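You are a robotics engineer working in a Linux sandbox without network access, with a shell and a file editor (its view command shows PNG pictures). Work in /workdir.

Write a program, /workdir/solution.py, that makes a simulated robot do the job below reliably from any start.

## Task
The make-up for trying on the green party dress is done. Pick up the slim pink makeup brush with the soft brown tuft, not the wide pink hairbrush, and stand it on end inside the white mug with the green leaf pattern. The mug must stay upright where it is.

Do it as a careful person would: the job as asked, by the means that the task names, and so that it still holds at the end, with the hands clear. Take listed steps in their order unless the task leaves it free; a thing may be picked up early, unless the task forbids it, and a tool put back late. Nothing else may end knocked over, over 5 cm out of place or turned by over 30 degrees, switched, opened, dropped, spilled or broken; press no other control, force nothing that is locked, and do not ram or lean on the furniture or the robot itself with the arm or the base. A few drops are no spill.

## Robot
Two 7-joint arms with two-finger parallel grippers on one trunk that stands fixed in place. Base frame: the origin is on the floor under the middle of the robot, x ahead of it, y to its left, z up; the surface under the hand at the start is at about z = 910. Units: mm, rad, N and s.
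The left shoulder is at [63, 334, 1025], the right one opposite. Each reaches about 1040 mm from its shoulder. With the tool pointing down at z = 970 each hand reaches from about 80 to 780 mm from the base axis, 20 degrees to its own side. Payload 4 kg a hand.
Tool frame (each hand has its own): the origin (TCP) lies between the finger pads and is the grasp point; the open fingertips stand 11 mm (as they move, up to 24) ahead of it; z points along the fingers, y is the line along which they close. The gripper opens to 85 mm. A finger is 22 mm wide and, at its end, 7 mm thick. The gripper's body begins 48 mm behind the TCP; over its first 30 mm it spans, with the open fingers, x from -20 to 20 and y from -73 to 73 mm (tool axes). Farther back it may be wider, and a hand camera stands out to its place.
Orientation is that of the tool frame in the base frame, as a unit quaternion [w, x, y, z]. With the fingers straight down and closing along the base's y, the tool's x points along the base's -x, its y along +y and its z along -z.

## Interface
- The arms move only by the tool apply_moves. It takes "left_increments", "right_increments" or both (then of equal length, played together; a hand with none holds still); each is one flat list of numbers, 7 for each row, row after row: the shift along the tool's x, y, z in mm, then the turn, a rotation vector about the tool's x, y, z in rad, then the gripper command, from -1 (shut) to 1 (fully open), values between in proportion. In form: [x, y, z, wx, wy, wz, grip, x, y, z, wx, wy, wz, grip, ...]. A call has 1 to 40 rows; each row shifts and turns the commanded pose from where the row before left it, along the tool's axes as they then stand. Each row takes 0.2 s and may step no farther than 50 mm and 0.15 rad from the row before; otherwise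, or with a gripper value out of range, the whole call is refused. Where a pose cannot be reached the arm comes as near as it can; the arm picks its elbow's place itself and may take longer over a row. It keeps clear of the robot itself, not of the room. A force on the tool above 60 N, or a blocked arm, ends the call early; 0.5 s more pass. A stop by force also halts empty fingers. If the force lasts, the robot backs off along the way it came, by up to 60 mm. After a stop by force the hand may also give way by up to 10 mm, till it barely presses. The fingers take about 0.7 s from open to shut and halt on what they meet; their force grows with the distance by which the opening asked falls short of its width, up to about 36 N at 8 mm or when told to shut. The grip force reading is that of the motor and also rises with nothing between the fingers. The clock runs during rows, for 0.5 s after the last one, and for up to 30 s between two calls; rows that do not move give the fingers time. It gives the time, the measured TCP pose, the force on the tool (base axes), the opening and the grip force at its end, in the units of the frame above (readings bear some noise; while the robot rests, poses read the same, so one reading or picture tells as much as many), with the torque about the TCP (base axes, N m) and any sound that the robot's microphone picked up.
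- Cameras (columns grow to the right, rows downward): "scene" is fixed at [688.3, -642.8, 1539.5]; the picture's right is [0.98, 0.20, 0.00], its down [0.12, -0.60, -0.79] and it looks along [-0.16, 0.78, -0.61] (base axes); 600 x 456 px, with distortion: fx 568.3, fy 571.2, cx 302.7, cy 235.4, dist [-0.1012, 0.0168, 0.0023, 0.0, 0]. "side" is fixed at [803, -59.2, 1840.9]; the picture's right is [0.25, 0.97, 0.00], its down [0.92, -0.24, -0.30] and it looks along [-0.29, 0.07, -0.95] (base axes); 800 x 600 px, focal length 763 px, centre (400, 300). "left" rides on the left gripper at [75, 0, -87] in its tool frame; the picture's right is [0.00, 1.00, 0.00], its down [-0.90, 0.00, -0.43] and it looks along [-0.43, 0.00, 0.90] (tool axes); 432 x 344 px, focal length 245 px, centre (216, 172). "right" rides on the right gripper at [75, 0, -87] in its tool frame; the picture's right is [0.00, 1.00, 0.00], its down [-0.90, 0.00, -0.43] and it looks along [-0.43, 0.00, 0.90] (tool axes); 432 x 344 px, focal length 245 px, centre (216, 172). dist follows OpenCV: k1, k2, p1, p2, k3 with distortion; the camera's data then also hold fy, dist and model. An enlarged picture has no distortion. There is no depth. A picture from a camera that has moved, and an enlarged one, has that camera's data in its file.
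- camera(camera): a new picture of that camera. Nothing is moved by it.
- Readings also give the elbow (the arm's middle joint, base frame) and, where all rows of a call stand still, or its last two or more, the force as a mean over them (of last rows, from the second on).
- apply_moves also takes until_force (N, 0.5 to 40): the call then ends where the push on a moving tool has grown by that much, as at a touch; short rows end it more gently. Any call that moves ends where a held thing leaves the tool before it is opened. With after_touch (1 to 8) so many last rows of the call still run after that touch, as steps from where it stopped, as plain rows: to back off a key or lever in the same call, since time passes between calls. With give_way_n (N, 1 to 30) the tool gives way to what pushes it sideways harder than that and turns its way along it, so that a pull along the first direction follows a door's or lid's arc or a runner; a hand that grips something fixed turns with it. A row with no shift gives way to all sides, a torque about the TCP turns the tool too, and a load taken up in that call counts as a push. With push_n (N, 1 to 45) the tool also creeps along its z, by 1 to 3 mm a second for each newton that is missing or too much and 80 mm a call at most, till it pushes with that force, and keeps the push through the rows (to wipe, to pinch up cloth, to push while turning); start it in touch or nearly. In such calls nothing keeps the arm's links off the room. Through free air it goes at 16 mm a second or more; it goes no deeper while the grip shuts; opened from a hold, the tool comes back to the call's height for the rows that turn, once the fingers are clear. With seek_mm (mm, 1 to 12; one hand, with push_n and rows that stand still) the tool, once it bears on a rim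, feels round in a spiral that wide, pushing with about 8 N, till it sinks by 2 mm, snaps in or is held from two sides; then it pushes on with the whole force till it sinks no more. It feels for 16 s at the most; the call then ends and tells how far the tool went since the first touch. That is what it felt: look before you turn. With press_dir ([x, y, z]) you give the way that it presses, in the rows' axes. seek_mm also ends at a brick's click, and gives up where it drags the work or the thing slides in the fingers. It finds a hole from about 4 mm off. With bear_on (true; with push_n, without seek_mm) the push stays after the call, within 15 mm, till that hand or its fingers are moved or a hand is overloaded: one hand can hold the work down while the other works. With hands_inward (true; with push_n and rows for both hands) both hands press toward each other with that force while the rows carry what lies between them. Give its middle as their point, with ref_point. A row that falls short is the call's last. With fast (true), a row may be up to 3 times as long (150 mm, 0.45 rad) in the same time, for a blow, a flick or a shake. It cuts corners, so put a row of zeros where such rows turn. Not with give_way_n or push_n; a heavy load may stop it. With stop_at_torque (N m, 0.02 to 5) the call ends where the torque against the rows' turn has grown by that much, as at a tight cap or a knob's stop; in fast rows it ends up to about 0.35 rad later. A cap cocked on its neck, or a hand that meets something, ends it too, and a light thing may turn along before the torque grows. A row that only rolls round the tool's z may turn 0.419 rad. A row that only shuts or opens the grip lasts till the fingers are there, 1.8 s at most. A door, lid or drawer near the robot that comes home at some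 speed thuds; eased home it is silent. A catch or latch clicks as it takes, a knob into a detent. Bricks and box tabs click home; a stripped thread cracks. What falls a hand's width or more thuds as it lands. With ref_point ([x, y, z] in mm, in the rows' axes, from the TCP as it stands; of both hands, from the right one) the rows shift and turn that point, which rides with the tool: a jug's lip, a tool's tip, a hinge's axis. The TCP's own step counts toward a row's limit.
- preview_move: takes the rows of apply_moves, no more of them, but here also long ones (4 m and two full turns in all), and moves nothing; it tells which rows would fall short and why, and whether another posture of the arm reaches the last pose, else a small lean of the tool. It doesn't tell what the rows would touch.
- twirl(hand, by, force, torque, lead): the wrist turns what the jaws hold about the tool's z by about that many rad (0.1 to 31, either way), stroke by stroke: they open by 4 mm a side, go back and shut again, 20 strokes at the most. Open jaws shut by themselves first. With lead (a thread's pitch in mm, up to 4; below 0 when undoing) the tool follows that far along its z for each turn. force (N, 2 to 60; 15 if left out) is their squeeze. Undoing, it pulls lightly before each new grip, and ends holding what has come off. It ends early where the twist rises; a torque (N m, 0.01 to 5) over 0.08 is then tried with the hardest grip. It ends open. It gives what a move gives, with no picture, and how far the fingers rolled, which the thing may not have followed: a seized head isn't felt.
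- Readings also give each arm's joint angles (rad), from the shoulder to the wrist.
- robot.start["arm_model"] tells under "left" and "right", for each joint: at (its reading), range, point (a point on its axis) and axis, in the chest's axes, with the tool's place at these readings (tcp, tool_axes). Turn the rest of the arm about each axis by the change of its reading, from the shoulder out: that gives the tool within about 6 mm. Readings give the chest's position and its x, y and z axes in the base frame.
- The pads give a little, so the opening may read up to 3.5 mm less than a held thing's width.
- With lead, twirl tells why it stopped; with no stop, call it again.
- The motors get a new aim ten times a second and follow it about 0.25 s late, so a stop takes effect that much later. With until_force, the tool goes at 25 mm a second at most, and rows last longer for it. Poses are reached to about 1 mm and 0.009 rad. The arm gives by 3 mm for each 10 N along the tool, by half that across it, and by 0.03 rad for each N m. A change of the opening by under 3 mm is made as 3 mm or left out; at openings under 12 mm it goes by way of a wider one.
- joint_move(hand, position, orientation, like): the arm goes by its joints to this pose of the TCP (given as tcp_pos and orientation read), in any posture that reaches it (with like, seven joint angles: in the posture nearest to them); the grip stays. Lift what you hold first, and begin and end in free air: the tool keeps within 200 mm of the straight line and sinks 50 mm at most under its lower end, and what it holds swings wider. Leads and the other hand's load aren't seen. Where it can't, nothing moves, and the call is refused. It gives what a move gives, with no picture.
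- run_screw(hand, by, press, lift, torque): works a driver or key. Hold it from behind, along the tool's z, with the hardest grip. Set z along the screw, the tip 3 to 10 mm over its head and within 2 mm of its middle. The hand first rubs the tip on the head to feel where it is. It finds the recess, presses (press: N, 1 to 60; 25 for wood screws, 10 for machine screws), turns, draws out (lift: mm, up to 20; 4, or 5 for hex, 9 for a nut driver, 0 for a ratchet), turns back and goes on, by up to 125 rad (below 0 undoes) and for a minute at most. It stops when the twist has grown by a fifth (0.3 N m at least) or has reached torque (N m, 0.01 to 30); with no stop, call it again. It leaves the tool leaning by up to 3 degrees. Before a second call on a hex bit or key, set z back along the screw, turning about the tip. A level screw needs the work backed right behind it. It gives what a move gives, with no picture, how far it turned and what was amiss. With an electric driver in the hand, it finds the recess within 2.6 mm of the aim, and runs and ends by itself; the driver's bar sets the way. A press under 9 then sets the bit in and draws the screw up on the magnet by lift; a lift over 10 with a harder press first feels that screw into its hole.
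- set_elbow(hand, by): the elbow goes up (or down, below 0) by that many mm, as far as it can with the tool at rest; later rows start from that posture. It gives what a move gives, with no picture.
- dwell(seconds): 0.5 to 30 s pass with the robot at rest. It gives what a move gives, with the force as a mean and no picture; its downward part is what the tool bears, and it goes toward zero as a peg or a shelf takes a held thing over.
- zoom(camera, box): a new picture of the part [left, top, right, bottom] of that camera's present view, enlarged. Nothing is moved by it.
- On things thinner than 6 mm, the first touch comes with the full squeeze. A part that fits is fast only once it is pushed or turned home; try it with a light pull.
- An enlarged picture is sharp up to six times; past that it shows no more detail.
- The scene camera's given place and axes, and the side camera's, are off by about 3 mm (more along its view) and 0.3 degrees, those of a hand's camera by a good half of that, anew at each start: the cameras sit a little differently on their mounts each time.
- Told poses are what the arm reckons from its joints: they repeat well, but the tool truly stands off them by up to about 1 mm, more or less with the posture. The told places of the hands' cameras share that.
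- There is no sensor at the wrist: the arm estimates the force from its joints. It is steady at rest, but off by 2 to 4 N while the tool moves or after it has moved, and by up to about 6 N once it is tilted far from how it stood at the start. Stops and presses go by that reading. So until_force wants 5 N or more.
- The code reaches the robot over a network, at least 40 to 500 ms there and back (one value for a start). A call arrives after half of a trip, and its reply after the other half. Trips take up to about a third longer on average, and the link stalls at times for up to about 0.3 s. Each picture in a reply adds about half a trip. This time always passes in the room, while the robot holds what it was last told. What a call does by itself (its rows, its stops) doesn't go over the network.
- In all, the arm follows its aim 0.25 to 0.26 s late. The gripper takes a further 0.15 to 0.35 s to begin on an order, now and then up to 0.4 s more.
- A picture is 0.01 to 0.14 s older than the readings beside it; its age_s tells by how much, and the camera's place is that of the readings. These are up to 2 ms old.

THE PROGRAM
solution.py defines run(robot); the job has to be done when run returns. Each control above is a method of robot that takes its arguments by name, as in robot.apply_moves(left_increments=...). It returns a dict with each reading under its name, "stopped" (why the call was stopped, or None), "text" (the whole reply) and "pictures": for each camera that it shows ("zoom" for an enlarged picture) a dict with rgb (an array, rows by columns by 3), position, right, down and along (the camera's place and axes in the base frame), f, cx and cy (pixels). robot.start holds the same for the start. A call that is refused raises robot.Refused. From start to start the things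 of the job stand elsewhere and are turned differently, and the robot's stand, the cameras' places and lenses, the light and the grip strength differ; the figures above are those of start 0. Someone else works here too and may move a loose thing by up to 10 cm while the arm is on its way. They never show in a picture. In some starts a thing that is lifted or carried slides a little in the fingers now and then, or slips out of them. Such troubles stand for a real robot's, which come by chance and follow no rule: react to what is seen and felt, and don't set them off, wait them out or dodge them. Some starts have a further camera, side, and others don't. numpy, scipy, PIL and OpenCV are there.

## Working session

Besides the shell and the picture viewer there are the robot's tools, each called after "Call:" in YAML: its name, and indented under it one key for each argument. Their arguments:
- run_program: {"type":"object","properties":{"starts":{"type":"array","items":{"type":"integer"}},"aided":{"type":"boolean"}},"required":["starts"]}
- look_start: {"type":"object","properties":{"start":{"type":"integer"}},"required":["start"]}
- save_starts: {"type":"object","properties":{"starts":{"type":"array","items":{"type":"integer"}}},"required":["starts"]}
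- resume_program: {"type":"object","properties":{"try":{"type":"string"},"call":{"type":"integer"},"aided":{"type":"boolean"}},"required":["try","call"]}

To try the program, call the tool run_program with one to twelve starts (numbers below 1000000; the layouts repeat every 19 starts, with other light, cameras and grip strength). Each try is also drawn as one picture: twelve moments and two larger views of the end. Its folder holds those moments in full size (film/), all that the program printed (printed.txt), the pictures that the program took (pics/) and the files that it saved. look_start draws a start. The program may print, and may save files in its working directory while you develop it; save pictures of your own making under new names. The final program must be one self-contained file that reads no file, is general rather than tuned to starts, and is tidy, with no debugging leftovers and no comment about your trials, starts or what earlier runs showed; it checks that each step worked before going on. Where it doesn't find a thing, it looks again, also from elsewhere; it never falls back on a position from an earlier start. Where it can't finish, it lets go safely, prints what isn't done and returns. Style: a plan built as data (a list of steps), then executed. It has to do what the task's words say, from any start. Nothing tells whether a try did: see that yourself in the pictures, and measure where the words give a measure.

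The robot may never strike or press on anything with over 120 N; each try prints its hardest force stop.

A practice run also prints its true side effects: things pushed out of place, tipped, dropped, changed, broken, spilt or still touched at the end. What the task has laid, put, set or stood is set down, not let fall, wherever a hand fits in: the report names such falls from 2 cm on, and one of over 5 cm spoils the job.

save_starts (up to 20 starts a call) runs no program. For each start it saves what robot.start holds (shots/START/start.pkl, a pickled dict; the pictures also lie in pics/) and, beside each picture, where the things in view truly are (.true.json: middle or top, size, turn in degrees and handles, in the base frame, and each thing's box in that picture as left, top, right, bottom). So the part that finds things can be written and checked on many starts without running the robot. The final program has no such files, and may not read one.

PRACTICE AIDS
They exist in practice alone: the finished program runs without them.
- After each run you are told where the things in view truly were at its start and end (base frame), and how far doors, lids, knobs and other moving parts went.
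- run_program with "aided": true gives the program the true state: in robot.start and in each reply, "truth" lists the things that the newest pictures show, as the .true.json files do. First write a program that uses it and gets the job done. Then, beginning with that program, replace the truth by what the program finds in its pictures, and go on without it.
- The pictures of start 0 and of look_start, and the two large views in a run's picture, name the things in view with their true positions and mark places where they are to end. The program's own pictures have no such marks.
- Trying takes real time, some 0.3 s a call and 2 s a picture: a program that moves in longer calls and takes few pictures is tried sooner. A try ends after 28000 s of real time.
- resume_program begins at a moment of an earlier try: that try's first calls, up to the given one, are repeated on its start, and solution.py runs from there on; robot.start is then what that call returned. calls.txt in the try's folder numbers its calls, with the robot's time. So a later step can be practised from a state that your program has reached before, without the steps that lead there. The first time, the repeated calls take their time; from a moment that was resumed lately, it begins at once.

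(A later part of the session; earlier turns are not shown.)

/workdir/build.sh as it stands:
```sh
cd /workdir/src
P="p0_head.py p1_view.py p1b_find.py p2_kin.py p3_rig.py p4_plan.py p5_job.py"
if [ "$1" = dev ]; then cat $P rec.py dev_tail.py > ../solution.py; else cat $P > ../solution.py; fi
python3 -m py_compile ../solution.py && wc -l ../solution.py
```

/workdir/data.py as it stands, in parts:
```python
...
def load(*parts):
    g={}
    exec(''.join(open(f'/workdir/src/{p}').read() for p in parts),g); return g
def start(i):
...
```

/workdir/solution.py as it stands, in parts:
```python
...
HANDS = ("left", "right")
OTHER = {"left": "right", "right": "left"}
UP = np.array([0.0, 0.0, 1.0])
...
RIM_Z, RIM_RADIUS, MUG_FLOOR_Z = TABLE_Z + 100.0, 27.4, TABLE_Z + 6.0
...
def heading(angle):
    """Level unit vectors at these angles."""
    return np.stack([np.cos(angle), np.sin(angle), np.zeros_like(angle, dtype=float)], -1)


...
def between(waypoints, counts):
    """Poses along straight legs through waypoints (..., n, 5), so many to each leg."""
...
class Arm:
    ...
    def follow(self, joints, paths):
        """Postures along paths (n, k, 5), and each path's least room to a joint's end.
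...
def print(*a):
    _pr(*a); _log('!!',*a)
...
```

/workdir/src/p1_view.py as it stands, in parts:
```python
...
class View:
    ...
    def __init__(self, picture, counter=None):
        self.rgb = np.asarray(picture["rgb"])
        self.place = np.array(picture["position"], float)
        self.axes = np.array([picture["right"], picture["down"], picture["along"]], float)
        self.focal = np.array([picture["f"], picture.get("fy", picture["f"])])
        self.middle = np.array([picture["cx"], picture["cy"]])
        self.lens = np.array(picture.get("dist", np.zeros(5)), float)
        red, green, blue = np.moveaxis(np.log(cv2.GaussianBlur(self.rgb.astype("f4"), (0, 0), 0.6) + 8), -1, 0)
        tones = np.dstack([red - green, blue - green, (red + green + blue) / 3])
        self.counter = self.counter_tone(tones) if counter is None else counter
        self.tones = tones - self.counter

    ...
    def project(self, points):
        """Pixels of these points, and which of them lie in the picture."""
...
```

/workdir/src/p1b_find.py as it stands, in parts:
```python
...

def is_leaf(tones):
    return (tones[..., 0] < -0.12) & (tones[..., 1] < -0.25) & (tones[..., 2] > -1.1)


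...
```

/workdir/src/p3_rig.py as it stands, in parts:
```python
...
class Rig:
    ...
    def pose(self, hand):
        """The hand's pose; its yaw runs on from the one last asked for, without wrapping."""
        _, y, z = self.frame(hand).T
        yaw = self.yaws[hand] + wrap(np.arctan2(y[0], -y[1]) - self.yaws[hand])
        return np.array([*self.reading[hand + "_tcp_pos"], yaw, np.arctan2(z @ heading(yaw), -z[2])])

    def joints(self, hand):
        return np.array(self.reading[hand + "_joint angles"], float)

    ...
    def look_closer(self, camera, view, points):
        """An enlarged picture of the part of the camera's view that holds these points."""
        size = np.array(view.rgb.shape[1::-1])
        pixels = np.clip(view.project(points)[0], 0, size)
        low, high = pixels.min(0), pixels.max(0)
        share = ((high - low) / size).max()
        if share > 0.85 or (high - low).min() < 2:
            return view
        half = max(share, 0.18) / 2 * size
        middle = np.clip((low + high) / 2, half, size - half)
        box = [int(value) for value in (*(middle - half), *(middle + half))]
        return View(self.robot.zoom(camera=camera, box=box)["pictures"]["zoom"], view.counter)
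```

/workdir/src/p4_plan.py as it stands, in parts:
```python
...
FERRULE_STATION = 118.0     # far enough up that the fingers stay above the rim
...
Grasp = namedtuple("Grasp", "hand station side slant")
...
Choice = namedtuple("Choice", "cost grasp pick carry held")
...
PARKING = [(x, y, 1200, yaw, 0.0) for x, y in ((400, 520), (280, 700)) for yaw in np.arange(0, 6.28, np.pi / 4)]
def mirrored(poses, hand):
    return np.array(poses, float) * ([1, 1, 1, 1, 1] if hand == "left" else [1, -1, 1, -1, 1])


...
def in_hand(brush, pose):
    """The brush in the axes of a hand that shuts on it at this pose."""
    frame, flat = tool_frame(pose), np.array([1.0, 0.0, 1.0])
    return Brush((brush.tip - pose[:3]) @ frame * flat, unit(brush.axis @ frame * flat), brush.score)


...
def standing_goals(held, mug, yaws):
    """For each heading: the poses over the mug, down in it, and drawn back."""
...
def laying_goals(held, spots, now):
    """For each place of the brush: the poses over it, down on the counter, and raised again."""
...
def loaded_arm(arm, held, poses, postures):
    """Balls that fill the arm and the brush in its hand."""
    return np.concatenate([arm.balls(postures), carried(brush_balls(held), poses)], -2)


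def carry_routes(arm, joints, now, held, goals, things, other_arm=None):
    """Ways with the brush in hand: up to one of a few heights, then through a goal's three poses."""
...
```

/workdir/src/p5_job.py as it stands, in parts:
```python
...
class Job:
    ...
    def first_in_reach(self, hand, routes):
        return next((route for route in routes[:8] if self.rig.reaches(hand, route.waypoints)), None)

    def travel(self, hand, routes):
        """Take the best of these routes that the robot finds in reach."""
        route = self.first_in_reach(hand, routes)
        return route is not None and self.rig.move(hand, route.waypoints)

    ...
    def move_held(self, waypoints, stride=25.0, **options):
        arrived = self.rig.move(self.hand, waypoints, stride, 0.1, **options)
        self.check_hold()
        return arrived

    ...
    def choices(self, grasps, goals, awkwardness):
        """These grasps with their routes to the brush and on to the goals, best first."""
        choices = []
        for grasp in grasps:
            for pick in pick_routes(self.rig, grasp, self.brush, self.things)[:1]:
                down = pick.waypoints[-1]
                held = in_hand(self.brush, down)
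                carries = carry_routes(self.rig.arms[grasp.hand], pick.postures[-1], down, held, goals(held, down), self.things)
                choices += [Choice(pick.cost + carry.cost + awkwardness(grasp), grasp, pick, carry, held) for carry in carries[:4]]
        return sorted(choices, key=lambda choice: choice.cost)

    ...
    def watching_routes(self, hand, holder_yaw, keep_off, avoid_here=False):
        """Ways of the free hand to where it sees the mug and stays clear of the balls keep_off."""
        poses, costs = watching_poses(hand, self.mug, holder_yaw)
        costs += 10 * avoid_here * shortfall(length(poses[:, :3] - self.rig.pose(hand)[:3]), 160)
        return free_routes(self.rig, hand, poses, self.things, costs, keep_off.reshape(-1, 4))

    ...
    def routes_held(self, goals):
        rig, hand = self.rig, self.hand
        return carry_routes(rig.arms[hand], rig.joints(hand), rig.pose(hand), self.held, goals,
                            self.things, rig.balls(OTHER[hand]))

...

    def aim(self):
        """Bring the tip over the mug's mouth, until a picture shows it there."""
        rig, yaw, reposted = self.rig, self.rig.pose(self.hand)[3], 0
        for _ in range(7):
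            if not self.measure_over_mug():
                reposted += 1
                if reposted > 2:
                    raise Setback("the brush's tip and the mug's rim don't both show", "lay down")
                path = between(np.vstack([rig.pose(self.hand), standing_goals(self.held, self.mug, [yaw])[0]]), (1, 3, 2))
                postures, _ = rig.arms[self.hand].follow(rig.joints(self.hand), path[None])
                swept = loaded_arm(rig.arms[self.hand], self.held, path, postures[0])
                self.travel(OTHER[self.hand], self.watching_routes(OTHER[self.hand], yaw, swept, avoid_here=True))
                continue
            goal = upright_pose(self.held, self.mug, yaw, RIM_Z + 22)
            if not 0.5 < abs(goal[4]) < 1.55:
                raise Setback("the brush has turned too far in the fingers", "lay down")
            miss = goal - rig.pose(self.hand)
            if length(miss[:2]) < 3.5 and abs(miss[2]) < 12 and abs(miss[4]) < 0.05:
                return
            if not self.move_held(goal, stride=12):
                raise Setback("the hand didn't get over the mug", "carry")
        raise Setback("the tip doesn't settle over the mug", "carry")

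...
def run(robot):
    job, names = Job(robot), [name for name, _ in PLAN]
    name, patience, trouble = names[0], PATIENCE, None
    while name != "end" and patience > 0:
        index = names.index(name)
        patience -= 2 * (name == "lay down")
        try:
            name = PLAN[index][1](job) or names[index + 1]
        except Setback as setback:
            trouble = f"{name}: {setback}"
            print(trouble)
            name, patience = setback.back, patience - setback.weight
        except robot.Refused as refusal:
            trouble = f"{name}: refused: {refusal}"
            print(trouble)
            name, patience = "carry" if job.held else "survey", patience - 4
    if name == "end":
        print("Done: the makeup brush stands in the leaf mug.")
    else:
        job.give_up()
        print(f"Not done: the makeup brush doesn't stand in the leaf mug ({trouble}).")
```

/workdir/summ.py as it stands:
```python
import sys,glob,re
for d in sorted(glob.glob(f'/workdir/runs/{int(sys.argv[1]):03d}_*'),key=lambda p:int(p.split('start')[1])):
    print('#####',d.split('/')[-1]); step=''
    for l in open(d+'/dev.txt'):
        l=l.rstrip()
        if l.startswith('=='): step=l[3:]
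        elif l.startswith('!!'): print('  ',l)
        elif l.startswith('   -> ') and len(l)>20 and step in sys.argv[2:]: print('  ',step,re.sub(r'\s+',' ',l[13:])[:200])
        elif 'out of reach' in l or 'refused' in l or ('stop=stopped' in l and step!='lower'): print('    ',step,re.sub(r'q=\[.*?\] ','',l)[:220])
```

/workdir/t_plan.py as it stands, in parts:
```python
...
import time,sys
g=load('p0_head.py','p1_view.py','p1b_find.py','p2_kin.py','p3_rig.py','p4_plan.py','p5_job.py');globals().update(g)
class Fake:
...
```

```bash
cd /workdir && grep -h -B2 "left the fingers" runs/*/dev.txt | grep "#" | sed -E 's/q=\[[^]]*\] //' | cut -c1-330; grep -l "left the fingers" runs/*/dev.txt; python3 summ.py 12 choose aim
```

```text
   #125 t=184.9 right n=3 [367.9, 109.6, 972.4] w=0.0 F=[-2.2, -0.8, -1.1] stop=stopped in row 3 (right hand): the held thing left the tool; the commanded pose is now the measured one [] [([373.0, 88.0, 918.0], 140.0, 130, [886.0, 950.0])]
   #26 t=33.9 left n=19 [476.2, 86.1, 1001.9] w=0.0 F=[-1.4, -1.3, -1.1] stop=stopped in row 17 (left hand): the held thing left the tool; the commanded pose is now the measured one [] [([520.0, 90.0, 926.0], 13.0, 0, [910.0, 941.0])]
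   #25 t=26.9 left n=27 [468.5, 179.6, 978.5] w=0.0 F=[-0.9, 2.0, -0.9] stop=stopped in row 1 (left hand): the held thing left the tool; the commanded pose is now the measured one [] [([432.0, 177.0, 926.0], 3.0, 0, [910.0, 941.0])]
   #55 t=68.5 left n=27 [464.0, 180.0, 1055.1] w=0.0 F=[-1.4, 1.5, -1.2] stop=stopped in row 4 (left hand): the held thing left the tool; the commanded pose is now the measured one [] [([418.0, 176.0, 925.0], 4.0, 18, [905.0, 945.0])]
   #51 t=71.7 left n=25 [439.1, 6.4, 978.6] w=0.0 F=[2.2, -0.6, -0.5] stop=stopped in row 1 (left hand): the held thing left the tool; the commanded pose is now the measured one [] [([412.0, -26.0, 926.0], 51.0, 0, [910.0, 941.0])]
   #24 t=36.1 left n=22 [744.5, 120.3, 1060.0] w=0.0 F=[0.1, -1.7, -0.9] stop=stopped in row 4 (left hand): the held thing left the tool; the commanded pose is now the measured one [] [([736.0, 128.0, 926.0], -24.0, 18, [906.0, 945.0])]
   #43 t=65.1 left n=18 [483.9, 24.6, 1028.1] w=0.0 F=[0.5, 0.9, 0.0] stop=stopped in row 4 (left hand): the held thing left the tool; the commanded pose is now the measured one [] [([517.0, 72.0, 920.0], -137.0, 108, [892.0, 947.0])]
   #73 t=85.6 left n=3 [390.9, 28.4, 1173.3] w=50.4 F=[-1.2, 1.9, 3.8] stop=None ['heard: thud, thud'] [([196.0, 104.0, 53.0], 136.0, 119, [23.0, 83.0])]
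   #74 t=87.7 left n=3 [390.9, 28.4, 1173.3] w=0.0 F=[-1.1, 1.9, 3.8] stop=None [] [([299.0, 136.0, 8.0], 93.0, 127, [-25.0, 40.0])]
   #37 t=45.3 left n=3 [285.5, -117.4, 1160.0] w=50.4 F=[1.6, -1.1, 2.6] stop=None ['heard: thud'] [([277.0, -127.0, 999.0], -126.0, 72, [911.0, 1087.0])]
   #39 t=49.4 left n=3 [285.5, -117.4, 1160.0] w=0.0 F=[1.7, -1.0, 2.6] stop=None [] [([277.0, -127.0, 999.0], -126.0, 72, [911.0, 1087.0])]
   #59 t=75.9 left n=3 [573.4, -4.8, 974.2] w=0.0 F=[-0.7, 0.4, 0.9] stop=stopped in row 3 (left hand): the held thing left the tool; the commanded pose is now the measured one [] [([603.0, 9.0, 926.0], -157.0, 0, [910.0, 941.0])]
runs/007_start1/dev.txt
runs/008_start0/dev.txt
runs/009_start10/dev.txt
runs/009_start7/dev.txt
runs/010_start19/dev.txt
runs/011_start21/dev.txt
runs/011_start27/dev.txt
runs/011_start33/dev.txt
runs/012_start27/dev.txt
##### 012_start21
   !! mode mug
   choose  Grasp(hand='left', station=118.0, side=-1, slant=0.5) shift=False costs 0.32 1.84 lift 1010 stage [ 5.10660e+02 -9.37100e+01 1.17895e+03 4.88000e+00 8.90000e-01]
   aim  mug [511.2 -98.4] err [-3.8 -0.4] held [-99.3 -0. 81.4] 57.5 tip [ 470.9 -23.4 1049.7]
   !! aim: the mug is elsewhere now
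   aim  mug [512. -98.5] err [-3. -0.5] held [-99. 0. 80.] 57.5 tip [ 511.9 -93.9 1033.9]
   !! Done: the makeup brush stands in the leaf mug.
##### 012_start27
   !! mode regrasp
   choose  Grasp(hand='left', station=118.0, side=-1, slant=0.33) shift=False costs 0.66 2.02 lift 1010 stage [ 3.93070e+02 -4.04800e+01 1.17564e+03 -1.71000e+00 1.06000e+00]
   !! aim: injected
     lay down    #30 t=40.9 left n=10 [573.0, -4.4, 940.6] w=20.4 F=[0.3, 0.1, 1.6] stop=stopped in row 10 (left hand): the force on the tool changed by as much as was asked; the commanded pose now lies on the row's line, as far along
   choose  Grasp(hand='left', station=118.0, side=-1, slant=0.15) shift=False costs 0.42 2.13 lift 1010 stage [ 392.69 -41.62 1172.29 -1.7 1.24]
     lift    #59 t=75.9 left n=3 [573.4, -4.8, 974.2] w=0.0 F=[-0.7, 0.4, 0.9] stop=stopped in row 3 (left hand): the held thing left the tool; the commanded pose is now the measured one [] [([603.0, 9.0, 926.0], -157.0, 0, [910.0
   !! lift: the brush left the fingers
     survey    #65 t=82.8 left n=4 [572.9, -4.2, 1159.9] w=84.8 F=[1.3, -0.1, -0.5] stop=None ['left hand out of reach, approached as far as the arm can: row 4 (row 4: joint 6 at its end (1 is at the shoulder); short by 11.0 mm and 
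   choose  Grasp(hand='left', station=118.0, side=-1, slant=0.33) shift=False costs 0.69 1.97 lift 1010 stage [ 3.92850e+02 -4.13400e+01 1.17564e+03 -1.70000e+00 1.06000e+00]
   aim  mug [391. -47.6] err [-2. 0.4] held [-111.4 0. 59.8] 67.4 tip [ 392.1 -41.1 1031.7]
   !! Done: the makeup brush stands in the leaf mug.
##### 012_start28
   !! mode park
   choose  Grasp(hand='left', station=118.0, side=-1, slant=0.33) shift=False costs 0.80 1.59 lift 1010 stage [ 4.28040e+02 -4.04100e+01 1.17564e+03 4.45000e+00 1.06000e+00]
   aim  mug [426.2 -47.2] err [-1.8 -1.2] held [-105.2 0. 63.4] 67.2 tip [ 427.1 -42.4 1032.5]
   !! Done: the makeup brush stands in the leaf mug.
##### 012_start35
   !! mode giveup
   choose  Grasp(hand='right', station=118.0, side=1, slant=0.33) shift=False costs 0.23 1.78 lift 1060 stage [ 4.09960e+02 7.66100e+01 1.17564e+03 -3.20000e+00 -1.06000e+00]
   !! aim: injected
   !! Not done: the makeup brush doesn't stand in the leaf mug (aim: injected).
##### 012_start41
   !! mode noside
   choose  Grasp(hand='right', station=118.0, side=1, slant=0.33) shift=False costs 0.54 1.94 lift 1010 stage [ 5.32710e+02 -2.92000e+00 1.17564e+03 2.94000e+00 -1.06000e+00]
   aim  mug [540.8 -2.6] err [0.8 1.4] held [103.9 0. 63. ] -67.1 tip [ 5.3510e+02 -7.0000e-01 1.0329e+03]
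   !! Done: the makeup brush stands in the leaf mug.
##### 012_start44
   !! mode parknoside
   !! choose: no way to take the brush was found
   choose  Grasp(hand='right', station=118.0, side=-1, slant=0.5) shift=False costs 0.60 2.31 lift 1010 stage [ 3.87380e+02 -1.97200e+01 1.17895e+03 -4.20000e+00 8.90000e-01]
   !! take: the brush doesn't show under the hand
     survey    #32 t=28.8 right n=4 [554.7, 113.7, 1160.6] w=85.2 F=[-2.1, -0.5, 1.0] stop=None ['right hand out of reach, approached as far as the arm can: row 4 (row 4: joint 4 at its end (1 is at the shoulder); short by 9.0 mm an
   choose  Grasp(hand='left', station=118.0, side=-1, slant=0.0) shift=False costs 0.49 2.41 lift 1010 stage [ 386.72 -8.8 1169.76 4.38 1.39]
   aim  mug [384.8 -14.3] err [-0.2 -0.3] held [-112.7 0. 23.5] 86.0 tip [ 386.5 -9.5 1031.9]
   !! Done: the makeup brush stands in the leaf mug.
##### 012_start49
   !! mode mug
   choose  Grasp(hand='left', station=118.0, side=1, slant=0.5) shift=False costs 0.50 1.50 lift 1010 stage [ 3.14400e+02 -3.46440e+02 1.17895e+03 2.18000e+00 -8.90000e-01]
   aim  mug [ 314.9 -353.1] err [-4.1 -0.1] held [100.4 0. 81.8] -57.5 tip [ 274.2 -278.4 1049.7]
   !! aim: the mug is elsewhere now
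   aim  mug [ 316. -354.4] err [-3. -1.4] held [97.1 0. 83.3] -56.9 tip [ 314.5 -350.7 1032.1]
   !! Done: the makeup brush stands in the leaf mug.
##### 012_start50
   !! mode regrasp
   choose  Grasp(hand='left', station=118.0, side=-1, slant=0.0) shift=False costs 1.02 1.70 lift 1060 stage [ 466.68 -155.01 1169.76 -1.67 1.39]
   !! aim: injected
   choose  Grasp(hand='right', station=118.0, side=1, slant=0.0) shift=False costs 0.15 1.55 lift 1120 stage [ 461.95 -156.45 1169.76 -3.76 -1.39]
   aim  mug [ 469.3 -157.1] err [0.3 2.9] held [111.6 0. 22.7] -85.7 tip [ 464.9 -155.6 1033. ]
   !! Done: the makeup brush stands in the leaf mug.
```

```bash
cd /workdir && sh build.sh && awk 'length>120{print FILENAME": "FNR": "$0}' src/p[0-5]*_*.py; python3 -m pyflakes solution.py 2>&1 | head; python3 - <<'E'
import re,ast
s=open('/workdir/solution.py').read(); t=ast.parse(s)
names=set()
for n in ast.walk(t):
    if isinstance(n,(ast.FunctionDef,ast.ClassDef)): names.add(n.name)
for n in t.body:
    if isinstance(n,ast.Assign):
        for x in ast.walk(n.targets[0]):
            if isinstance(x,ast.Name): names.add(x.id)
print([n for n in names if len(re.findall(r'\b'+n+r'\b',s))<2])
E
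```

```text
1254 ../solution.py
src/p1_view.py: 42:         return pixels, (local[..., 2] > 20) & (pixels > 1).all(-1) & (pixels < np.array(self.rgb.shape[1::-1]) - 1).all(-1)
src/p1b_find.py: 191:         thin = cv2.morphologyEx(view.tones[..., 0] + 0.2 * view.tones[..., 2], cv2.MORPH_BLACKHAT, np.ones((size, size)))
src/p1b_find.py: 206:         red = (view.tones[..., 0] > 0.4) & (view.tones[..., 1] > -0.2) & (view.tones[..., 1] < 0.6 * view.tones[..., 0] - 0.1)
src/p4_plan.py: 17: MOVING_GRASPS = [Grasp(*choice) for choice in product(HANDS, (FERRULE_STATION, 82.0, 62.0, 42.0), (1, -1), (-0.45, -0.2, 0.0, 0.3))]
src/p4_plan.py: 179:     camera = np.array([*mug, RIM_Z + 35]) - distance[:, None] * (np.cos(dip)[:, None] * heading(bearing) - np.outer(np.sin(dip), UP))
src/p4_plan.py: 184:     return np.vstack([poses[across > 0.38], mirrored(PARKING, hand)]), np.append(costs[across > 0.38], [5.0] * len(PARKING))
src/p5_job.py: 141:                 carries = carry_routes(self.rig.arms[grasp.hand], pick.postures[-1], down, held, goals(held, down), self.things)
src/p5_job.py: 142:                 choices += [Choice(pick.cost + carry.cost + awkwardness(grasp), grasp, pick, carry, held) for carry in carries[:4]]
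src/p5_job.py: 300:                 path = between(np.vstack([rig.pose(self.hand), standing_goals(self.held, self.mug, [yaw])[0]]), (1, 3, 2))
src/p5_job.py: 330:             self.move_held(top + [0, 0, max(tip_z, lowest) - start_z, 0, 0], stride, until_force=self.touch + stride / 5)
src/p5_job.py: 370:             route = self.first_in_reach(self.hand, self.routes_held(laying_goals(self.held, group, self.rig.pose(self.hand))))
python3.13: No module named pyflakes
['run']
```

```bash
cd /workdir && python3 - <<'E'
def sub(p,*pairs):
    p='/workdir/src/'+p; s=open(p).read()
    for a,b in pairs:
        assert s.count(a)==1,(p,a); s=s.replace(a,b)
    open(p,'w').write(s)
sub('p1_view.py',('''        return pixels, (local[..., 2] > 20) & (pixels > 1).all(-1) & (pixels < np.array(self.rgb.shape[1::-1]) - 1).all(-1)
''','''        return pixels, (local[..., 2] > 20) & ((pixels > 1) & (pixels < self.size - 1)).all(-1)
'''),('''        self.place = np.array''','''        self.size = np.array(self.rgb.shape[1::-1])
        self.place = np.array'''))
sub('p3_rig.py',('''        size = np.array(view.rgb.shape[1::-1])
        pixels = np.clip(view.project(points)[0], 0, size)''','''        pixels = np.clip(view.project(points)[0], 0, view.size)'''),
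('((high - low) / size).max()','((high - low) / view.size).max()'),('/ 2 * size\n','/ 2 * view.size\n'),('half, size - half)','half, view.size - half)'))
sub('p1b_find.py',('''        thin = cv2.morphologyEx(view.tones[..., 0] + 0.2 * view.tones[..., 2], cv2.MORPH_BLACKHAT, np.ones((size, size)))
''','''        warmth = view.tones[..., 0] + 0.2 * view.tones[..., 2]
        thin = cv2.morphologyEx(warmth, cv2.MORPH_BLACKHAT, np.ones((size, size)))
'''),('''        red = (view.tones[..., 0] > 0.4) & (view.tones[..., 1] > -0.2) & (view.tones[..., 1] < 0.6 * view.tones[..., 0] - 0.1)
''','''        red = is_red(view.tones)
'''),('''def is_leaf(tones):''','''def is_red(tones):
    return (tones[..., 0] > 0.4) & (tones[..., 1] > -0.2) & (tones[..., 1] < 0.6 * tones[..., 0] - 0.1)


def is_leaf(tones):'''))
sub('p4_plan.py',('''MOVING_GRASPS = [Grasp(*choice) for choice in product(HANDS, (FERRULE_STATION, 82.0, 62.0, 42.0), (1, -1), (-0.45, -0.2, 0.0, 0.3))]
''','''MOVING_GRASPS = [Grasp(*choice) for choice in
                 product(HANDS, (FERRULE_STATION, 82.0, 62.0, 42.0), (1, -1), (-0.45, -0.2, 0.0, 0.3))]
'''),('''    camera = np.array([*mug, RIM_Z + 35]) - distance[:, None] * (np.cos(dip)[:, None] * heading(bearing) - np.outer(np.sin(dip), UP))
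''','''    sight = np.cos(dip)[:, None] * heading(bearing) - np.outer(np.sin(dip), UP)
    camera = np.array([*mug, RIM_Z + 35]) - distance[:, None] * sight
'''),('''    return np.vstack([poses[across > 0.38], mirrored(PARKING, hand)]), np.append(costs[across > 0.38], [5.0] * len(PARKING))
''','''    useful = across > 0.38
    return np.vstack([poses[useful], mirrored(PARKING, hand)]), np.append(costs[useful], [5.0] * len(PARKING))
'''))
sub('p5_job.py',('''                down = pick.waypoints[-1]
                held = in_hand(self.brush, down)
                carries = carry_routes(self.rig.arms[grasp.hand], pick.postures[-1], down, held, goals(held, down), self.things)
                choices += [Choice(pick.cost + carry.cost + awkwardness(grasp), grasp, pick, carry, held) for carry in carries[:4]]
''','''                arm, down, cost = self.rig.arms[grasp.hand], pick.waypoints[-1], pick.cost + awkwardness(grasp)
                held = in_hand(self.brush, down)
                carries = carry_routes(arm, pick.postures[-1], down, held, goals(held, down), self.things)
                choices += [Choice(cost + carry.cost, grasp, pick, carry, held) for carry in carries[:4]]
'''),('''                path = between(np.vstack([rig.pose(self.hand), standing_goals(self.held, self.mug, [yaw])[0]]), (1, 3, 2))
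                postures, _ = rig.arms[self.hand].follow(rig.joints(self.hand), path[None])
                swept = loaded_arm(rig.arms[self.hand], self.held, path, postures[0])
                self.travel(OTHER[self.hand], self.watching_routes(OTHER[self.hand], yaw, swept, avoid_here=True))
''','''                self.repost_watcher()
'''),('''    def aim(self):''','''    def repost_watcher(self):
        """Take the free hand to another place from which it sees the mug."""
        arm, now = self.rig.arms[self.hand], self.rig.pose(self.hand)
        path = between(np.vstack([now, standing_goals(self.held, self.mug, [now[3]])[0]]), (1, 3, 2))
        postures, _ = arm.follow(self.rig.joints(self.hand), path[None])
        swept = loaded_arm(arm, self.held, path, postures[0])
        self.travel(OTHER[self.hand], self.watching_routes(OTHER[self.hand], now[3], swept, avoid_here=True))

    def aim(self):'''),
('''            self.move_held(top + [0, 0, max(tip_z, lowest) - start_z, 0, 0], stride, until_force=self.touch + stride / 5)
''','''            goal = top + [0, 0, max(tip_z, lowest) - start_z, 0, 0]
            self.move_held(goal, stride, until_force=self.touch + stride / 5)
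'''),('''            route = self.first_in_reach(self.hand, self.routes_held(laying_goals(self.held, group, self.rig.pose(self.hand))))
''','''            goals = laying_goals(self.held, group, self.rig.pose(self.hand))
            route = self.first_in_reach(self.hand, self.routes_held(goals))
'''),('''        except robot.Refused as refusal:
            trouble = f"{name}: refused: {refusal}"
''','''        except (robot.Refused, ValueError, cv2.error) as error:
            trouble = f"{name}: {error}"
'''))
E
sh build.sh && awk 'length>120' solution.py; grep -n "_log\|truth\|pickle\|open(" solution.py; python3 t_plan.py | cut -c1-110
```

```text
1269 ../solution.py
0 shift=True n=20 ('left', 62.0, -1, -0.45) cost 4.11 pick 1.26 carry 1.45 lift 1120 turn 0 watch n=63 1.22 [4
1 shift=False n=55 ('left', 118.0, -1, 0.33) cost 2.26 pick 0.33 carry 1.73 lift 1010 turn 100 watch n=59 1.23
2 shift=False n=46 ('left', 118.0, -1, 0.5) cost 2.13 pick 0.31 carry 1.82 lift 1010 turn 80 watch n=75 0.98 [
3 shift=False n=62 ('right', 118.0, 1, 0.33) cost 2.66 pick 0.54 carry 1.92 lift 1010 turn 100 watch n=22 1.97
4 shift=False n=55 ('left', 118.0, -1, 0.33) cost 2.66 pick 0.54 carry 1.91 lift 1010 turn 100 watch n=64 0.79
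5 shift=False n=10 ('left', 118.0, 1, 0.0) cost 4.42 pick 1.74 carry 2.08 lift 1010 turn 0 watch n=42 1.70 [49
6 shift=False n=24 ('left', 118.0, 1, 0.5) cost 3.43 pick 0.96 carry 2.47 lift 1010 turn 120 watch n=72 0.85 [
7 shift=False n=34 ('left', 118.0, 1, 0.5) cost 2.20 pick 0.48 carry 1.71 lift 1010 turn -100 watch n=45 1.74 
8 shift=False n=40 ('left', 118.0, -1, 0.15) cost 3.01 pick 0.42 carry 2.17 lift 1010 turn 60 watch n=61 0.80 
9 shift=False n=24 ('left', 118.0, -1, 0.33) cost 2.61 pick 0.81 carry 1.59 lift 1010 turn -100 watch n=52 0.7
10 shift=False n=27 ('left', 118.0, -1, 0.15) cost 2.94 pick 0.89 carry 1.62 lift 1060 turn -100 watch n=75 0.
11 shift=False n=36 ('left', 118.0, 1, 0.5) cost 1.98 pick 0.49 carry 1.49 lift 1010 turn -140 watch n=46 1.89
12 shift=False n=34 ('right', 118.0, 1, 0.0) cost 2.33 pick 0.16 carry 1.58 lift 1120 turn 0 watch n=15 3.36 [
13 shift=False n=26 ('left', 118.0, 1, 0.5) cost 3.16 pick 0.78 carry 2.38 lift 1010 turn -180 watch n=60 1.45
14 shift=False n=45 ('left', 118.0, -1, 0.33) cost 2.46 pick 0.45 carry 1.81 lift 1010 turn 100 watch n=64 1.0
15 shift=False n=63 ('right', 118.0, 1, 0.5) cost 1.64 pick 0.33 carry 1.31 lift 1010 turn 0 watch n=17 2.80 [
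16 shift=False n=38 ('right', 118.0, 1, 0.33) cost 2.41 pick 0.23 carry 1.98 lift 1060 turn 20 watch n=41 1.65
17 shift=False n=56 ('left', 118.0, 1, 0.0) cost 2.78 pick 0.33 carry 1.85 lift 1060 turn -180 watch n=38 1.77
18 shift=False n=32 ('left', 118.0, -1, 0.33) cost 2.14 pick 0.49 carry 1.44 lift 1060 turn 0 watch n=46 1.00 
```

Call:
run_program:
  starts: [100,101,102,103,104,105,106,107,108,109,110,111]

```text
start 100: the program ran to its end; ended at 54 s after 44 calls; force stops 0; side effects: none; picture: runs/013_start100/film.png
truly, at the start (base frame, mm): makeup brush middle [306.0, -55.0, 926.0], turned -4.0 degrees; leaf mug top [434.0, -130.0, 916.0], turned 169.0 degrees; gift box lid middle [700.0, 10.0, 1007.0], turned -165.0 degrees; gift box middle [700.0, 10.0, 958.0], turned -165.0 degrees; leaf-pattern mug middle [416.0, -127.0, 960.0], turned 169.0 degrees; wide steel dish middle [510.0, -320.0, 930.0], turned 180.0 degrees; delivery note middle [370.0, 270.0, 911.0], its own corners [[311.0, 328.0, 910.0], [292.0, 240.0, 910.0], [429.0, 211.0, 910.0], [448.0, 299.0, 910.0]], 100% lying open; cutlery chest top drawer middle [391.0, 52.0, 770.0], slid to 0.0 (shut 0.0, open 400.0)
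truly, at the end (base frame, mm): makeup brush middle [442.0, -133.0, 999.0], turned -7.0 degrees; leaf mug top [434.0, -130.0, 916.0], turned 169.0 degrees; wide steel dish middle [510.0, -320.0, 930.0], turned 180.0 degrees; leaf-pattern mug middle [416.0, -127.0, 960.0], turned 169.0 degrees; cutlery chest top drawer middle [391.0, 52.0, 770.0], slid to 0.0 (shut 0.0, open 400.0); gift box lid middle [700.0, 10.0, 1007.0], turned -165.0 degrees; gift box middle [700.0, 10.0, 958.0], turned -165.0 degrees; delivery note middle [370.0, 270.0, 911.0], its own corners [[311.0, 328.0, 910.0], [292.0, 240.0, 910.0], [429.0, 211.0, 910.0], [448.0, 299.0, 910.0]], 100% lying open
truly, parts that move: cutlery chest top drawer slides from 0 (shut) to 400 (open) mm: 0 at the start, 0 to 0 on the way, 0 at the end; cutlery chest middle drawer slides from 0 (shut) to 400 (open) mm: 0 at the start, 0 to 0 on the way, 0 at the end
Done: the makeup brush stands in the leaf mug.

start 101: the program ran to its end; ended at 104 s after 68 calls; force stops 0; side effects: none; picture: runs/013_start101/film.png
truly, at the start (base frame, mm): makeup brush middle [592.0, 97.0, 926.0], turned 159.0 degrees; leaf mug top [385.0, -14.0, 916.0], turned -113.0 degrees; delivery note middle [470.0, 270.0, 911.0], its own corners [[411.0, 328.0, 910.0], [392.0, 240.0, 910.0], [529.0, 211.0, 910.0], [548.0, 299.0, 910.0]], 100% lying open; leaf-pattern mug middle [378.0, -31.0, 960.0], turned -113.0 degrees; cutlery chest top drawer middle [491.0, 52.0, 770.0], slid to 0.0 (shut 0.0, open 400.0); wide steel dish middle [610.0, -320.0, 930.0], turned 180.0 degrees; gift box lid middle [800.0, 10.0, 1007.0], turned -165.0 degrees; gift box middle [800.0, 10.0, 958.0], turned -165.0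 degrees
truly, at the end (base frame, mm): makeup brush middle [386.0, -22.0, 1000.0], turned -77.0 degrees; leaf mug top [385.0, -14.0, 916.0], turned -113.0 degrees; leaf-pattern mug middle [378.0, -31.0, 960.0], turned -113.0 degrees; delivery note middle [470.0, 270.0, 911.0], its own corners [[411.0, 328.0, 910.0], [392.0, 240.0, 910.0], [529.0, 211.0, 910.0], [548.0, 299.0, 910.0]], 100% lying open; cutlery chest top drawer middle [491.0, 52.0, 770.0], slid to 0.0 (shut 0.0, open 400.0)
truly, parts that move: cutlery chest top drawer slides from 0 (shut) to 400 (open) mm: 0 at the start, 0 to 0 on the way, 0 at the end; cutlery chest middle drawer slides from 0 (shut) to 400 (open) mm: 0 at the start, 0 to 0 on the way, 0 at the end
take: the brush doesn't show under the hand
Done: the makeup brush stands in the leaf mug.

start 102: the program ran to its end; ended at 51 s after 47 calls; force stops 0; side effects: none; picture: runs/013_start102/film.png
truly, at the start (base frame, mm): makeup brush middle [359.0, 36.0, 926.0], turned 82.0 degrees; leaf mug top [363.0, -218.0, 916.0], turned -165.0 degrees; leaf-pattern mug middle [345.0, -223.0, 960.0], turned -165.0 degrees; delivery note middle [420.0, 270.0, 911.0], its own corners [[361.0, 328.0, 910.0], [342.0, 240.0, 910.0], [479.0, 211.0, 910.0], [498.0, 299.0, 910.0]], 100% lying open; wide steel dish middle [560.0, -320.0, 930.0], turned 180.0 degrees; cutlery chest top drawer middle [441.0, 52.0, 770.0], slid to 0.0 (shut 0.0, open 400.0); gift box lid middle [750.0, 10.0, 1007.0], turned -165.0 degrees; gift box middle [750.0, 10.0, 958.0], turned -165.0 degrees
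truly, at the end (base frame, mm): makeup brush middle [371.0, -220.0, 1000.0], turned -16.0 degrees; leaf mug top [363.0, -218.0, 916.0], turned -165.0 degrees; leaf-pattern mug middle [345.0, -223.0, 960.0], turned -165.0 degrees; wide steel dish middle [560.0, -320.0, 930.0], turned 180.0 degrees
truly, parts that move: cutlery chest top drawer slides from 0 (shut) to 400 (open) mm: 0 at the start, 0 to 0 on the way, 0 at the end; cutlery chest middle drawer slides from 0 (shut) to 400 (open) mm: 0 at the start, 0 to 0 on the way, 0 at the end
Done: the makeup brush stands in the leaf mug.

start 103: the program ran to its end; ended at 55 s after 45 calls; force stops 0; side effects: none; picture: runs/013_start103/film.png
truly, at the start (base frame, mm): makeup brush middle [603.0, 11.0, 926.0], turned -158.0 degrees; leaf mug top [393.0, -48.0, 916.0], turned 121.0 degrees; leaf-pattern mug middle [384.0, -33.0, 960.0], turned 121.0 degrees; delivery note middle [470.0, 220.0, 911.0], its own corners [[411.0, 278.0, 910.0], [392.0, 190.0, 910.0], [529.0, 161.0, 910.0], [548.0, 249.0, 910.0]], 100% lying open; wide steel dish middle [610.0, -370.0, 930.0], turned 180.0 degrees; gift box lid middle [800.0, -40.0, 1007.0], turned -165.0 degrees; gift box middle [800.0, -40.0, 958.0], turned -165.0 degrees
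truly, at the end (base frame, mm): makeup brush middle [395.0, -56.0, 1000.0], turned -96.0 degrees; leaf mug top [393.0, -48.0, 916.0], turned 121.0 degrees; leaf-pattern mug middle [384.0, -33.0, 960.0], turned 121.0 degrees; delivery note middle [470.0, 220.0, 911.0], its own corners [[411.0, 278.0, 910.0], [392.0, 190.0, 910.0], [529.0, 161.0, 910.0], [548.0, 249.0, 910.0]], 100% lying open; cutlery chest top drawer middle [491.0, 2.0, 770.0], slid to 0.0 (shut 0.0, open 400.0); gift box lid middle [800.0, -40.0, 1007.0], turned -165.0 degrees; gift box middle [800.0, -40.0, 958.0], turned -165.0 degrees
truly, parts that move: cutlery chest top drawer slides from 0 (shut) to 400 (open) mm: 0 at the start, 0 to 0 on the way, 0 at the end; cutlery chest middle drawer slides from 0 (shut) to 400 (open) mm: 0 at the start, 0 to 0 on the way, 0 at the end
Done: the makeup brush stands in the leaf mug.

start 104: the program ran to its end; ended at 61 s after 41 calls; force stops 0; side effects: none; picture: runs/013_start104/film.png
truly, at the start (base frame, mm): makeup brush middle [334.0, 219.0, 926.0], turned -5.0 degrees; leaf mug top [428.0, -46.0, 916.0], turned 58.0 degrees; leaf-pattern mug middle [438.0, -31.0, 960.0], turned 58.0 degrees; delivery note middle [370.0, 320.0, 911.0], its own corners [[311.0, 378.0, 910.0], [292.0, 290.0, 910.0], [429.0, 261.0, 910.0], [448.0, 349.0, 910.0]], 100% lying open; gift box lid middle [700.0, 60.0, 1007.0], turned -165.0 degrees; wide steel dish middle [510.0, -270.0, 930.0], turned 180.0 degrees; gift box middle [700.0, 60.0, 958.0], turned -165.0 degrees; cutlery chest top drawer middle [391.0, 102.0, 770.0], slid to 0.0 (shut 0.0, open 400.0)
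truly, at the end (base frame, mm): makeup brush middle [428.0, -54.0, 999.0], turned -99.0 degrees; leaf mug top [428.0, -46.0, 916.0], turned 58.0 degrees; leaf-pattern mug middle [438.0, -31.0, 960.0], turned 58.0 degrees; gift box lid middle [700.0, 60.0, 1007.0], turned -165.0 degrees; gift box middle [700.0, 60.0, 958.0], turned -165.0 degrees; delivery note middle [370.0, 320.0, 911.0], its own corners [[311.0, 378.0, 910.0], [292.0, 290.0, 910.0], [429.0, 261.0, 910.0], [448.0, 349.0, 910.0]], 100% lying open; cutlery chest top drawer middle [391.0, 102.0, 770.0], slid to 0.0 (shut 0.0, open 400.0); wide steel dish middle [510.0, -270.0, 930.0], turned 180.0 degrees
truly, parts that move: cutlery chest top drawer slides from 0 (shut) to 400 (open) mm: 0 at the start, 0 to 0 on the way, 0 at the end; cutlery chest middle drawer slides from 0 (shut) to 400 (open) mm: 0 at the start, 0 to 0 on the way, 0 at the end
Done: the makeup brush stands in the leaf mug.

start 105: the program ran to its end; ended at 109 s after 76 calls; force stops 0; side effects: none; picture: runs/013_start105/film.png
truly, at the start (base frame, mm): makeup brush middle [437.0, 178.0, 926.0], turned 3.0 degrees; leaf-pattern mug middle [442.0, -93.0, 960.0], turned 157.0 degrees; delivery note middle [420.0, 270.0, 911.0], its own corners [[361.0, 328.0, 910.0], [342.0, 240.0, 910.0], [479.0, 211.0, 910.0], [498.0, 299.0, 910.0]], 100% lying open; wide steel dish middle [560.0, -320.0, 930.0], turned 180.0 degrees; gift box lid middle [750.0, 10.0, 1007.0], turned -165.0 degrees; gift box middle [750.0, 10.0, 958.0], turned -165.0 degrees; cutlery chest top drawer middle [441.0, 52.0, 770.0], slid to 0.0 (shut 0.0, open 400.0)
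truly, at the end (base frame, mm): makeup brush middle [457.0, -108.0, 1000.0], turned -95.0 degrees; leaf mug top [459.0, -100.0, 916.0], turned 157.0 degrees; leaf-pattern mug middle [442.0, -93.0, 960.0], turned 157.0 degrees; gift box lid middle [750.0, 10.0, 1007.0], turned -165.0 degrees; gift box middle [750.0, 10.0, 958.0], turned -165.0 degrees; delivery note middle [420.0, 270.0, 911.0], its own corners [[361.0, 328.0, 910.0], [342.0, 240.0, 910.0], [479.0, 211.0, 910.0], [498.0, 299.0, 910.0]], 100% lying open; cutlery chest top drawer middle [441.0, 52.0, 770.0], slid to 0.0 (shut 0.0, open 400.0); wide steel dish middle [560.0, -320.0, 930.0], turned 180.0 degrees
truly, parts that move: cutlery chest top drawer slides from 0 (shut) to 400 (open) mm: 0 at the start, 0 to 0 on the way, 0 at the end; cutlery chest middle drawer slides from 0 (shut) to 400 (open) mm: 0 at the start, 0 to 0 on the way, 0 at the end
carry: the brush left the fingers
Done: the makeup brush stands in the leaf mug.

start 106: the program ran to its end; ended at 90 s after 44 calls; force stops 0; side effects: none; picture: runs/013_start106/film.png
truly, at the start (base frame, mm): makeup brush middle [408.0, 56.0, 926.0], turned 85.0 degrees; leaf mug top [319.0, -353.0, 916.0], turned 177.0 degrees; leaf-pattern mug middle [301.0, -352.0, 960.0], turned 177.0 degrees; wide steel dish middle [510.0, -370.0, 930.0], turned 180.0 degrees; gift box lid middle [700.0, -40.0, 1007.0], turned -165.0 degrees; gift box middle [700.0, -40.0, 958.0], turned -165.0 degrees; delivery note middle [370.0, 220.0, 911.0], its own corners [[311.0, 278.0, 910.0], [292.0, 190.0, 910.0], [429.0, 161.0, 910.0], [448.0, 249.0, 910.0]], 100% lying open; cutlery chest top drawer middle [391.0, 2.0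, 770.0], slid to 0.0 (shut 0.0, open 400.0)
truly, at the end (base frame, mm): makeup brush middle [323.0, -360.0, 999.0], turned -54.0 degrees; leaf mug top [319.0, -353.0, 916.0], turned 177.0 degrees; leaf-pattern mug middle [301.0, -352.0, 960.0], turned 177.0 degrees; wide steel dish middle [510.0, -370.0, 930.0], turned 180.0 degrees
truly, parts that move: cutlery chest top drawer slides from 0 (shut) to 400 (open) mm: 0 at the start, 0 to 0 on the way, 0 at the end; cutlery chest middle drawer slides from 0 (shut) to 400 (open) mm: 0 at the start, 0 to 0 on the way, 0 at the end
Done: the makeup brush stands in the leaf mug.

start 107: the program ran to its end; ended at 52 s after 49 calls; force stops 0; side effects: none; picture: runs/013_start107/film.png
truly, at the start (base frame, mm): makeup brush middle [404.0, -9.0, 926.0], turned -36.0 degrees; leaf mug top [469.0, -160.0, 916.0], turned 42.0 degrees; leaf-pattern mug middle [482.0, -148.0, 960.0], turned 42.0 degrees; wide steel dish middle [510.0, -370.0, 930.0], turned 180.0 degrees; delivery note middle [370.0, 220.0, 911.0], its own corners [[311.0, 278.0, 910.0], [292.0, 190.0, 910.0], [429.0, 161.0, 910.0], [448.0, 249.0, 910.0]], 100% lying open; gift box lid middle [700.0, -40.0, 1007.0], turned -165.0 degrees; gift box middle [700.0, -40.0, 958.0], turned -165.0 degrees
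truly, at the end (base frame, mm): makeup brush middle [475.0, -166.0, 999.0], turned -33.0 degrees; leaf mug top [469.0, -160.0, 916.0], turned 42.0 degrees; leaf-pattern mug middle [482.0, -148.0, 960.0], turned 42.0 degrees; gift box lid middle [700.0, -40.0, 1007.0], turned -165.0 degrees; gift box middle [700.0, -40.0, 958.0], turned -165.0 degrees; delivery note middle [370.0, 220.0, 911.0], its own corners [[311.0, 278.0, 910.0], [292.0, 190.0, 910.0], [429.0, 161.0, 910.0], [448.0, 249.0, 910.0]], 100% lying open; cutlery chest top drawer middle [391.0, 2.0, 770.0], slid to 0.0 (shut 0.0, open 400.0); wide steel dish middle [510.0, -370.0, 930.0], turned 180.0 degrees
truly, parts that move: cutlery chest top drawer slides from 0 (shut) to 400 (open) mm: 0 at the start, 0 to 0 on the way, 0 at the end; cutlery chest middle drawer slides from 0 (shut) to 400 (open) mm: 0 at the start, 0 to 0 on the way, 0 at the end
Done: the makeup brush stands in the leaf mug.

start 108: the program ran to its end; ended at 101 s after 45 calls; force stops 0; side effects: none; picture: runs/013_start108/film.png
truly, at the start (base frame, mm): makeup brush middle [505.0, 36.0, 926.0], turned 125.0 degrees; leaf mug top [334.0, -246.0, 916.0], turned 126.0 degrees; leaf-pattern mug middle [323.0, -231.0, 960.0], turned 126.0 degrees; wide steel dish middle [610.0, -320.0, 930.0], turned 180.0 degrees; delivery note middle [470.0, 270.0, 911.0], its own corners [[411.0, 329.0, 910.0], [392.0, 241.0, 910.0], [529.0, 211.0, 910.0], [548.0, 299.0, 910.0]], 100% lying open; gift box lid middle [800.0, 10.0, 1007.0], turned -165.0 degrees; cutlery chest top drawer middle [491.0, 53.0, 770.0], slid to 0.0 (shut 0.0, open 400.0); gift box middle [800.0, 10.0, 958.0], turned -165.0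 degrees
truly, at the end (base frame, mm): makeup brush middle [339.0, -253.0, 999.0], turned -53.0 degrees; leaf mug top [334.0, -246.0, 916.0], turned 126.0 degrees; leaf-pattern mug middle [323.0, -231.0, 960.0], turned 126.0 degrees; wide steel dish middle [610.0, -320.0, 930.0], turned 180.0 degrees
truly, parts that move: cutlery chest top drawer slides from 0 (shut) to 400 (open) mm: 0 at the start, 0 to 0 on the way, 0 at the end; cutlery chest middle drawer slides from 0 (shut) to 400 (open) mm: 0 at the start, 0 to 0 on the way, 0 at the end
Done: the makeup brush stands in the leaf mug.

start 109: the program ran to its end; ended at 106 s after 68 calls; force stops 0; side effects: none; picture: runs/013_start109/film.png
truly, at the start (base frame, mm): makeup brush middle [370.0, 43.0, 926.0], turned 158.0 degrees; leaf mug top [287.0, -124.0, 916.0], turned 104.0 degrees; leaf-pattern mug middle [283.0, -107.0, 960.0], turned 104.0 degrees; delivery note middle [420.0, 320.0, 911.0], its own corners [[361.0, 378.0, 910.0], [342.0, 290.0, 910.0], [479.0, 261.0, 910.0], [498.0, 349.0, 910.0]], 100% lying open; wide steel dish middle [560.0, -270.0, 930.0], turned 180.0 degrees; cutlery chest top drawer middle [441.0, 102.0, 770.0], slid to 0.0 (shut 0.0, open 400.0); gift box lid middle [750.0, 60.0, 1007.0], turned -165.0 degrees; gift box middle [750.0, 60.0, 958.0], turned -165.0 degrees
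truly, at the end (base frame, mm): makeup brush middle [275.0, -131.0, 997.0], turned -117.0 degrees; leaf mug top [287.0, -124.0, 916.0], turned 104.0 degrees; leaf-pattern mug middle [283.0, -106.0, 960.0], turned 104.0 degrees; wide steel dish middle [560.0, -270.0, 930.0], turned 180.0 degrees; cutlery chest top drawer middle [441.0, 102.0, 770.0], slid to 0.0 (shut 0.0, open 400.0); delivery note middle [420.0, 320.0, 911.0], its own corners [[361.0, 378.0, 910.0], [342.0, 290.0, 910.0], [479.0, 261.0, 910.0], [498.0, 349.0, 910.0]], 100% lying open; gift box lid middle [750.0, 60.0, 1007.0], turned -165.0 degrees; gift box middle [750.0, 60.0, 958.0], turned -165.0 degrees
truly, parts that move: cutlery chest top drawer slides from 0 (shut) to 400 (open) mm: 0 at the start, 0 to 0 on the way, 0 at the end; cutlery chest middle drawer slides from 0 (shut) to 400 (open) mm: 0 at the start, 0 to 0 on the way, 0 at the end
take: the brush doesn't show under the hand
Done: the makeup brush stands in the leaf mug.

start 110: the program ran to its end; ended at 51 s after 43 calls; force stops 0; side effects: none; picture: runs/013_start110/film.png
truly, at the start (base frame, mm): makeup brush middle [318.0, 32.0, 926.0], turned -21.0 degrees; leaf mug top [604.0, -136.0, 916.0], turned 75.0 degrees; delivery note middle [420.0, 220.0, 911.0], its own corners [[361.0, 278.0, 910.0], [342.0, 190.0, 910.0], [479.0, 161.0, 910.0], [498.0, 249.0, 910.0]], 100% lying open; leaf-pattern mug middle [609.0, -119.0, 960.0], turned 75.0 degrees; wide steel dish middle [560.0, -370.0, 930.0], turned 180.0 degrees; gift box lid middle [750.0, -40.0, 1007.0], turned -165.0 degrees; gift box middle [750.0, -40.0, 958.0], turned -165.0 degrees
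truly, at the end (base frame, mm): makeup brush middle [612.0, -138.0, 1000.0], turned -17.0 degrees; leaf mug top [604.0, -136.0, 916.0], turned 75.0 degrees; gift box lid middle [750.0, -40.0, 1007.0], turned -165.0 degrees; gift box middle [750.0, -40.0, 958.0], turned -165.0 degrees; leaf-pattern mug middle [609.0, -119.0, 960.0], turned 75.0 degrees; delivery note middle [420.0, 220.0, 911.0], its own corners [[361.0, 278.0, 910.0], [342.0, 190.0, 910.0], [479.0, 161.0, 910.0], [498.0, 249.0, 910.0]], 100% lying open; wide steel dish middle [560.0, -370.0, 930.0], turned 180.0 degrees
Done: the makeup brush stands in the leaf mug.

start 111: the program ran to its end; ended at 47 s after 44 calls; force stops 0; side effects: none; picture: runs/013_start111/film.png
truly, at the start (base frame, mm): makeup brush middle [362.0, -45.0, 926.0], turned -24.0 degrees; leaf mug top [416.0, 77.0, 916.0], turned -24.0 degrees; leaf-pattern mug middle [433.0, 70.0, 960.0], turned -24.0 degrees; delivery note middle [370.0, 320.0, 911.0], its own corners [[311.0, 378.0, 910.0], [292.0, 290.0, 910.0], [429.0, 261.0, 910.0], [448.0, 349.0, 910.0]], 100% lying open; wide steel dish middle [510.0, -270.0, 930.0], turned 180.0 degrees; gift box lid middle [700.0, 60.0, 1007.0], turned -165.0 degrees; gift box middle [700.0, 60.0, 958.0], turned -165.0 degrees; cutlery chest top drawer middle [391.0, 102.0, 770.0], slid to 0.0 (shut 0.0, open 400.0)
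truly, at the end (base frame, mm): makeup brush middle [424.0, 78.0, 999.0], turned 0.0 degrees; leaf mug top [416.0, 77.0, 916.0], turned -24.0 degrees; leaf-pattern mug middle [433.0, 70.0, 960.0], turned -24.0 degrees; delivery note middle [370.0, 320.0, 911.0], its own corners [[311.0, 378.0, 910.0], [292.0, 290.0, 910.0], [429.0, 261.0, 910.0], [448.0, 349.0, 910.0]], 100% lying open; gift box lid middle [700.0, 60.0, 1007.0], turned -165.0 degrees; gift box middle [700.0, 60.0, 958.0], turned -165.0 degrees; cutlery chest top drawer middle [391.0, 102.0, 770.0], slid to 0.0 (shut 0.0, open 400.0)
truly, parts that move: cutlery chest top drawer slides from 0 (shut) to 400 (open) mm: 0 at the start, 0 to 0 on the way, 0 at the end; cutlery chest middle drawer slides from 0 (shut) to 400 (open) mm: 0 at the start, 0 to 0 on the way, 0 at the end
Done: the makeup brush stands in the leaf mug.
```

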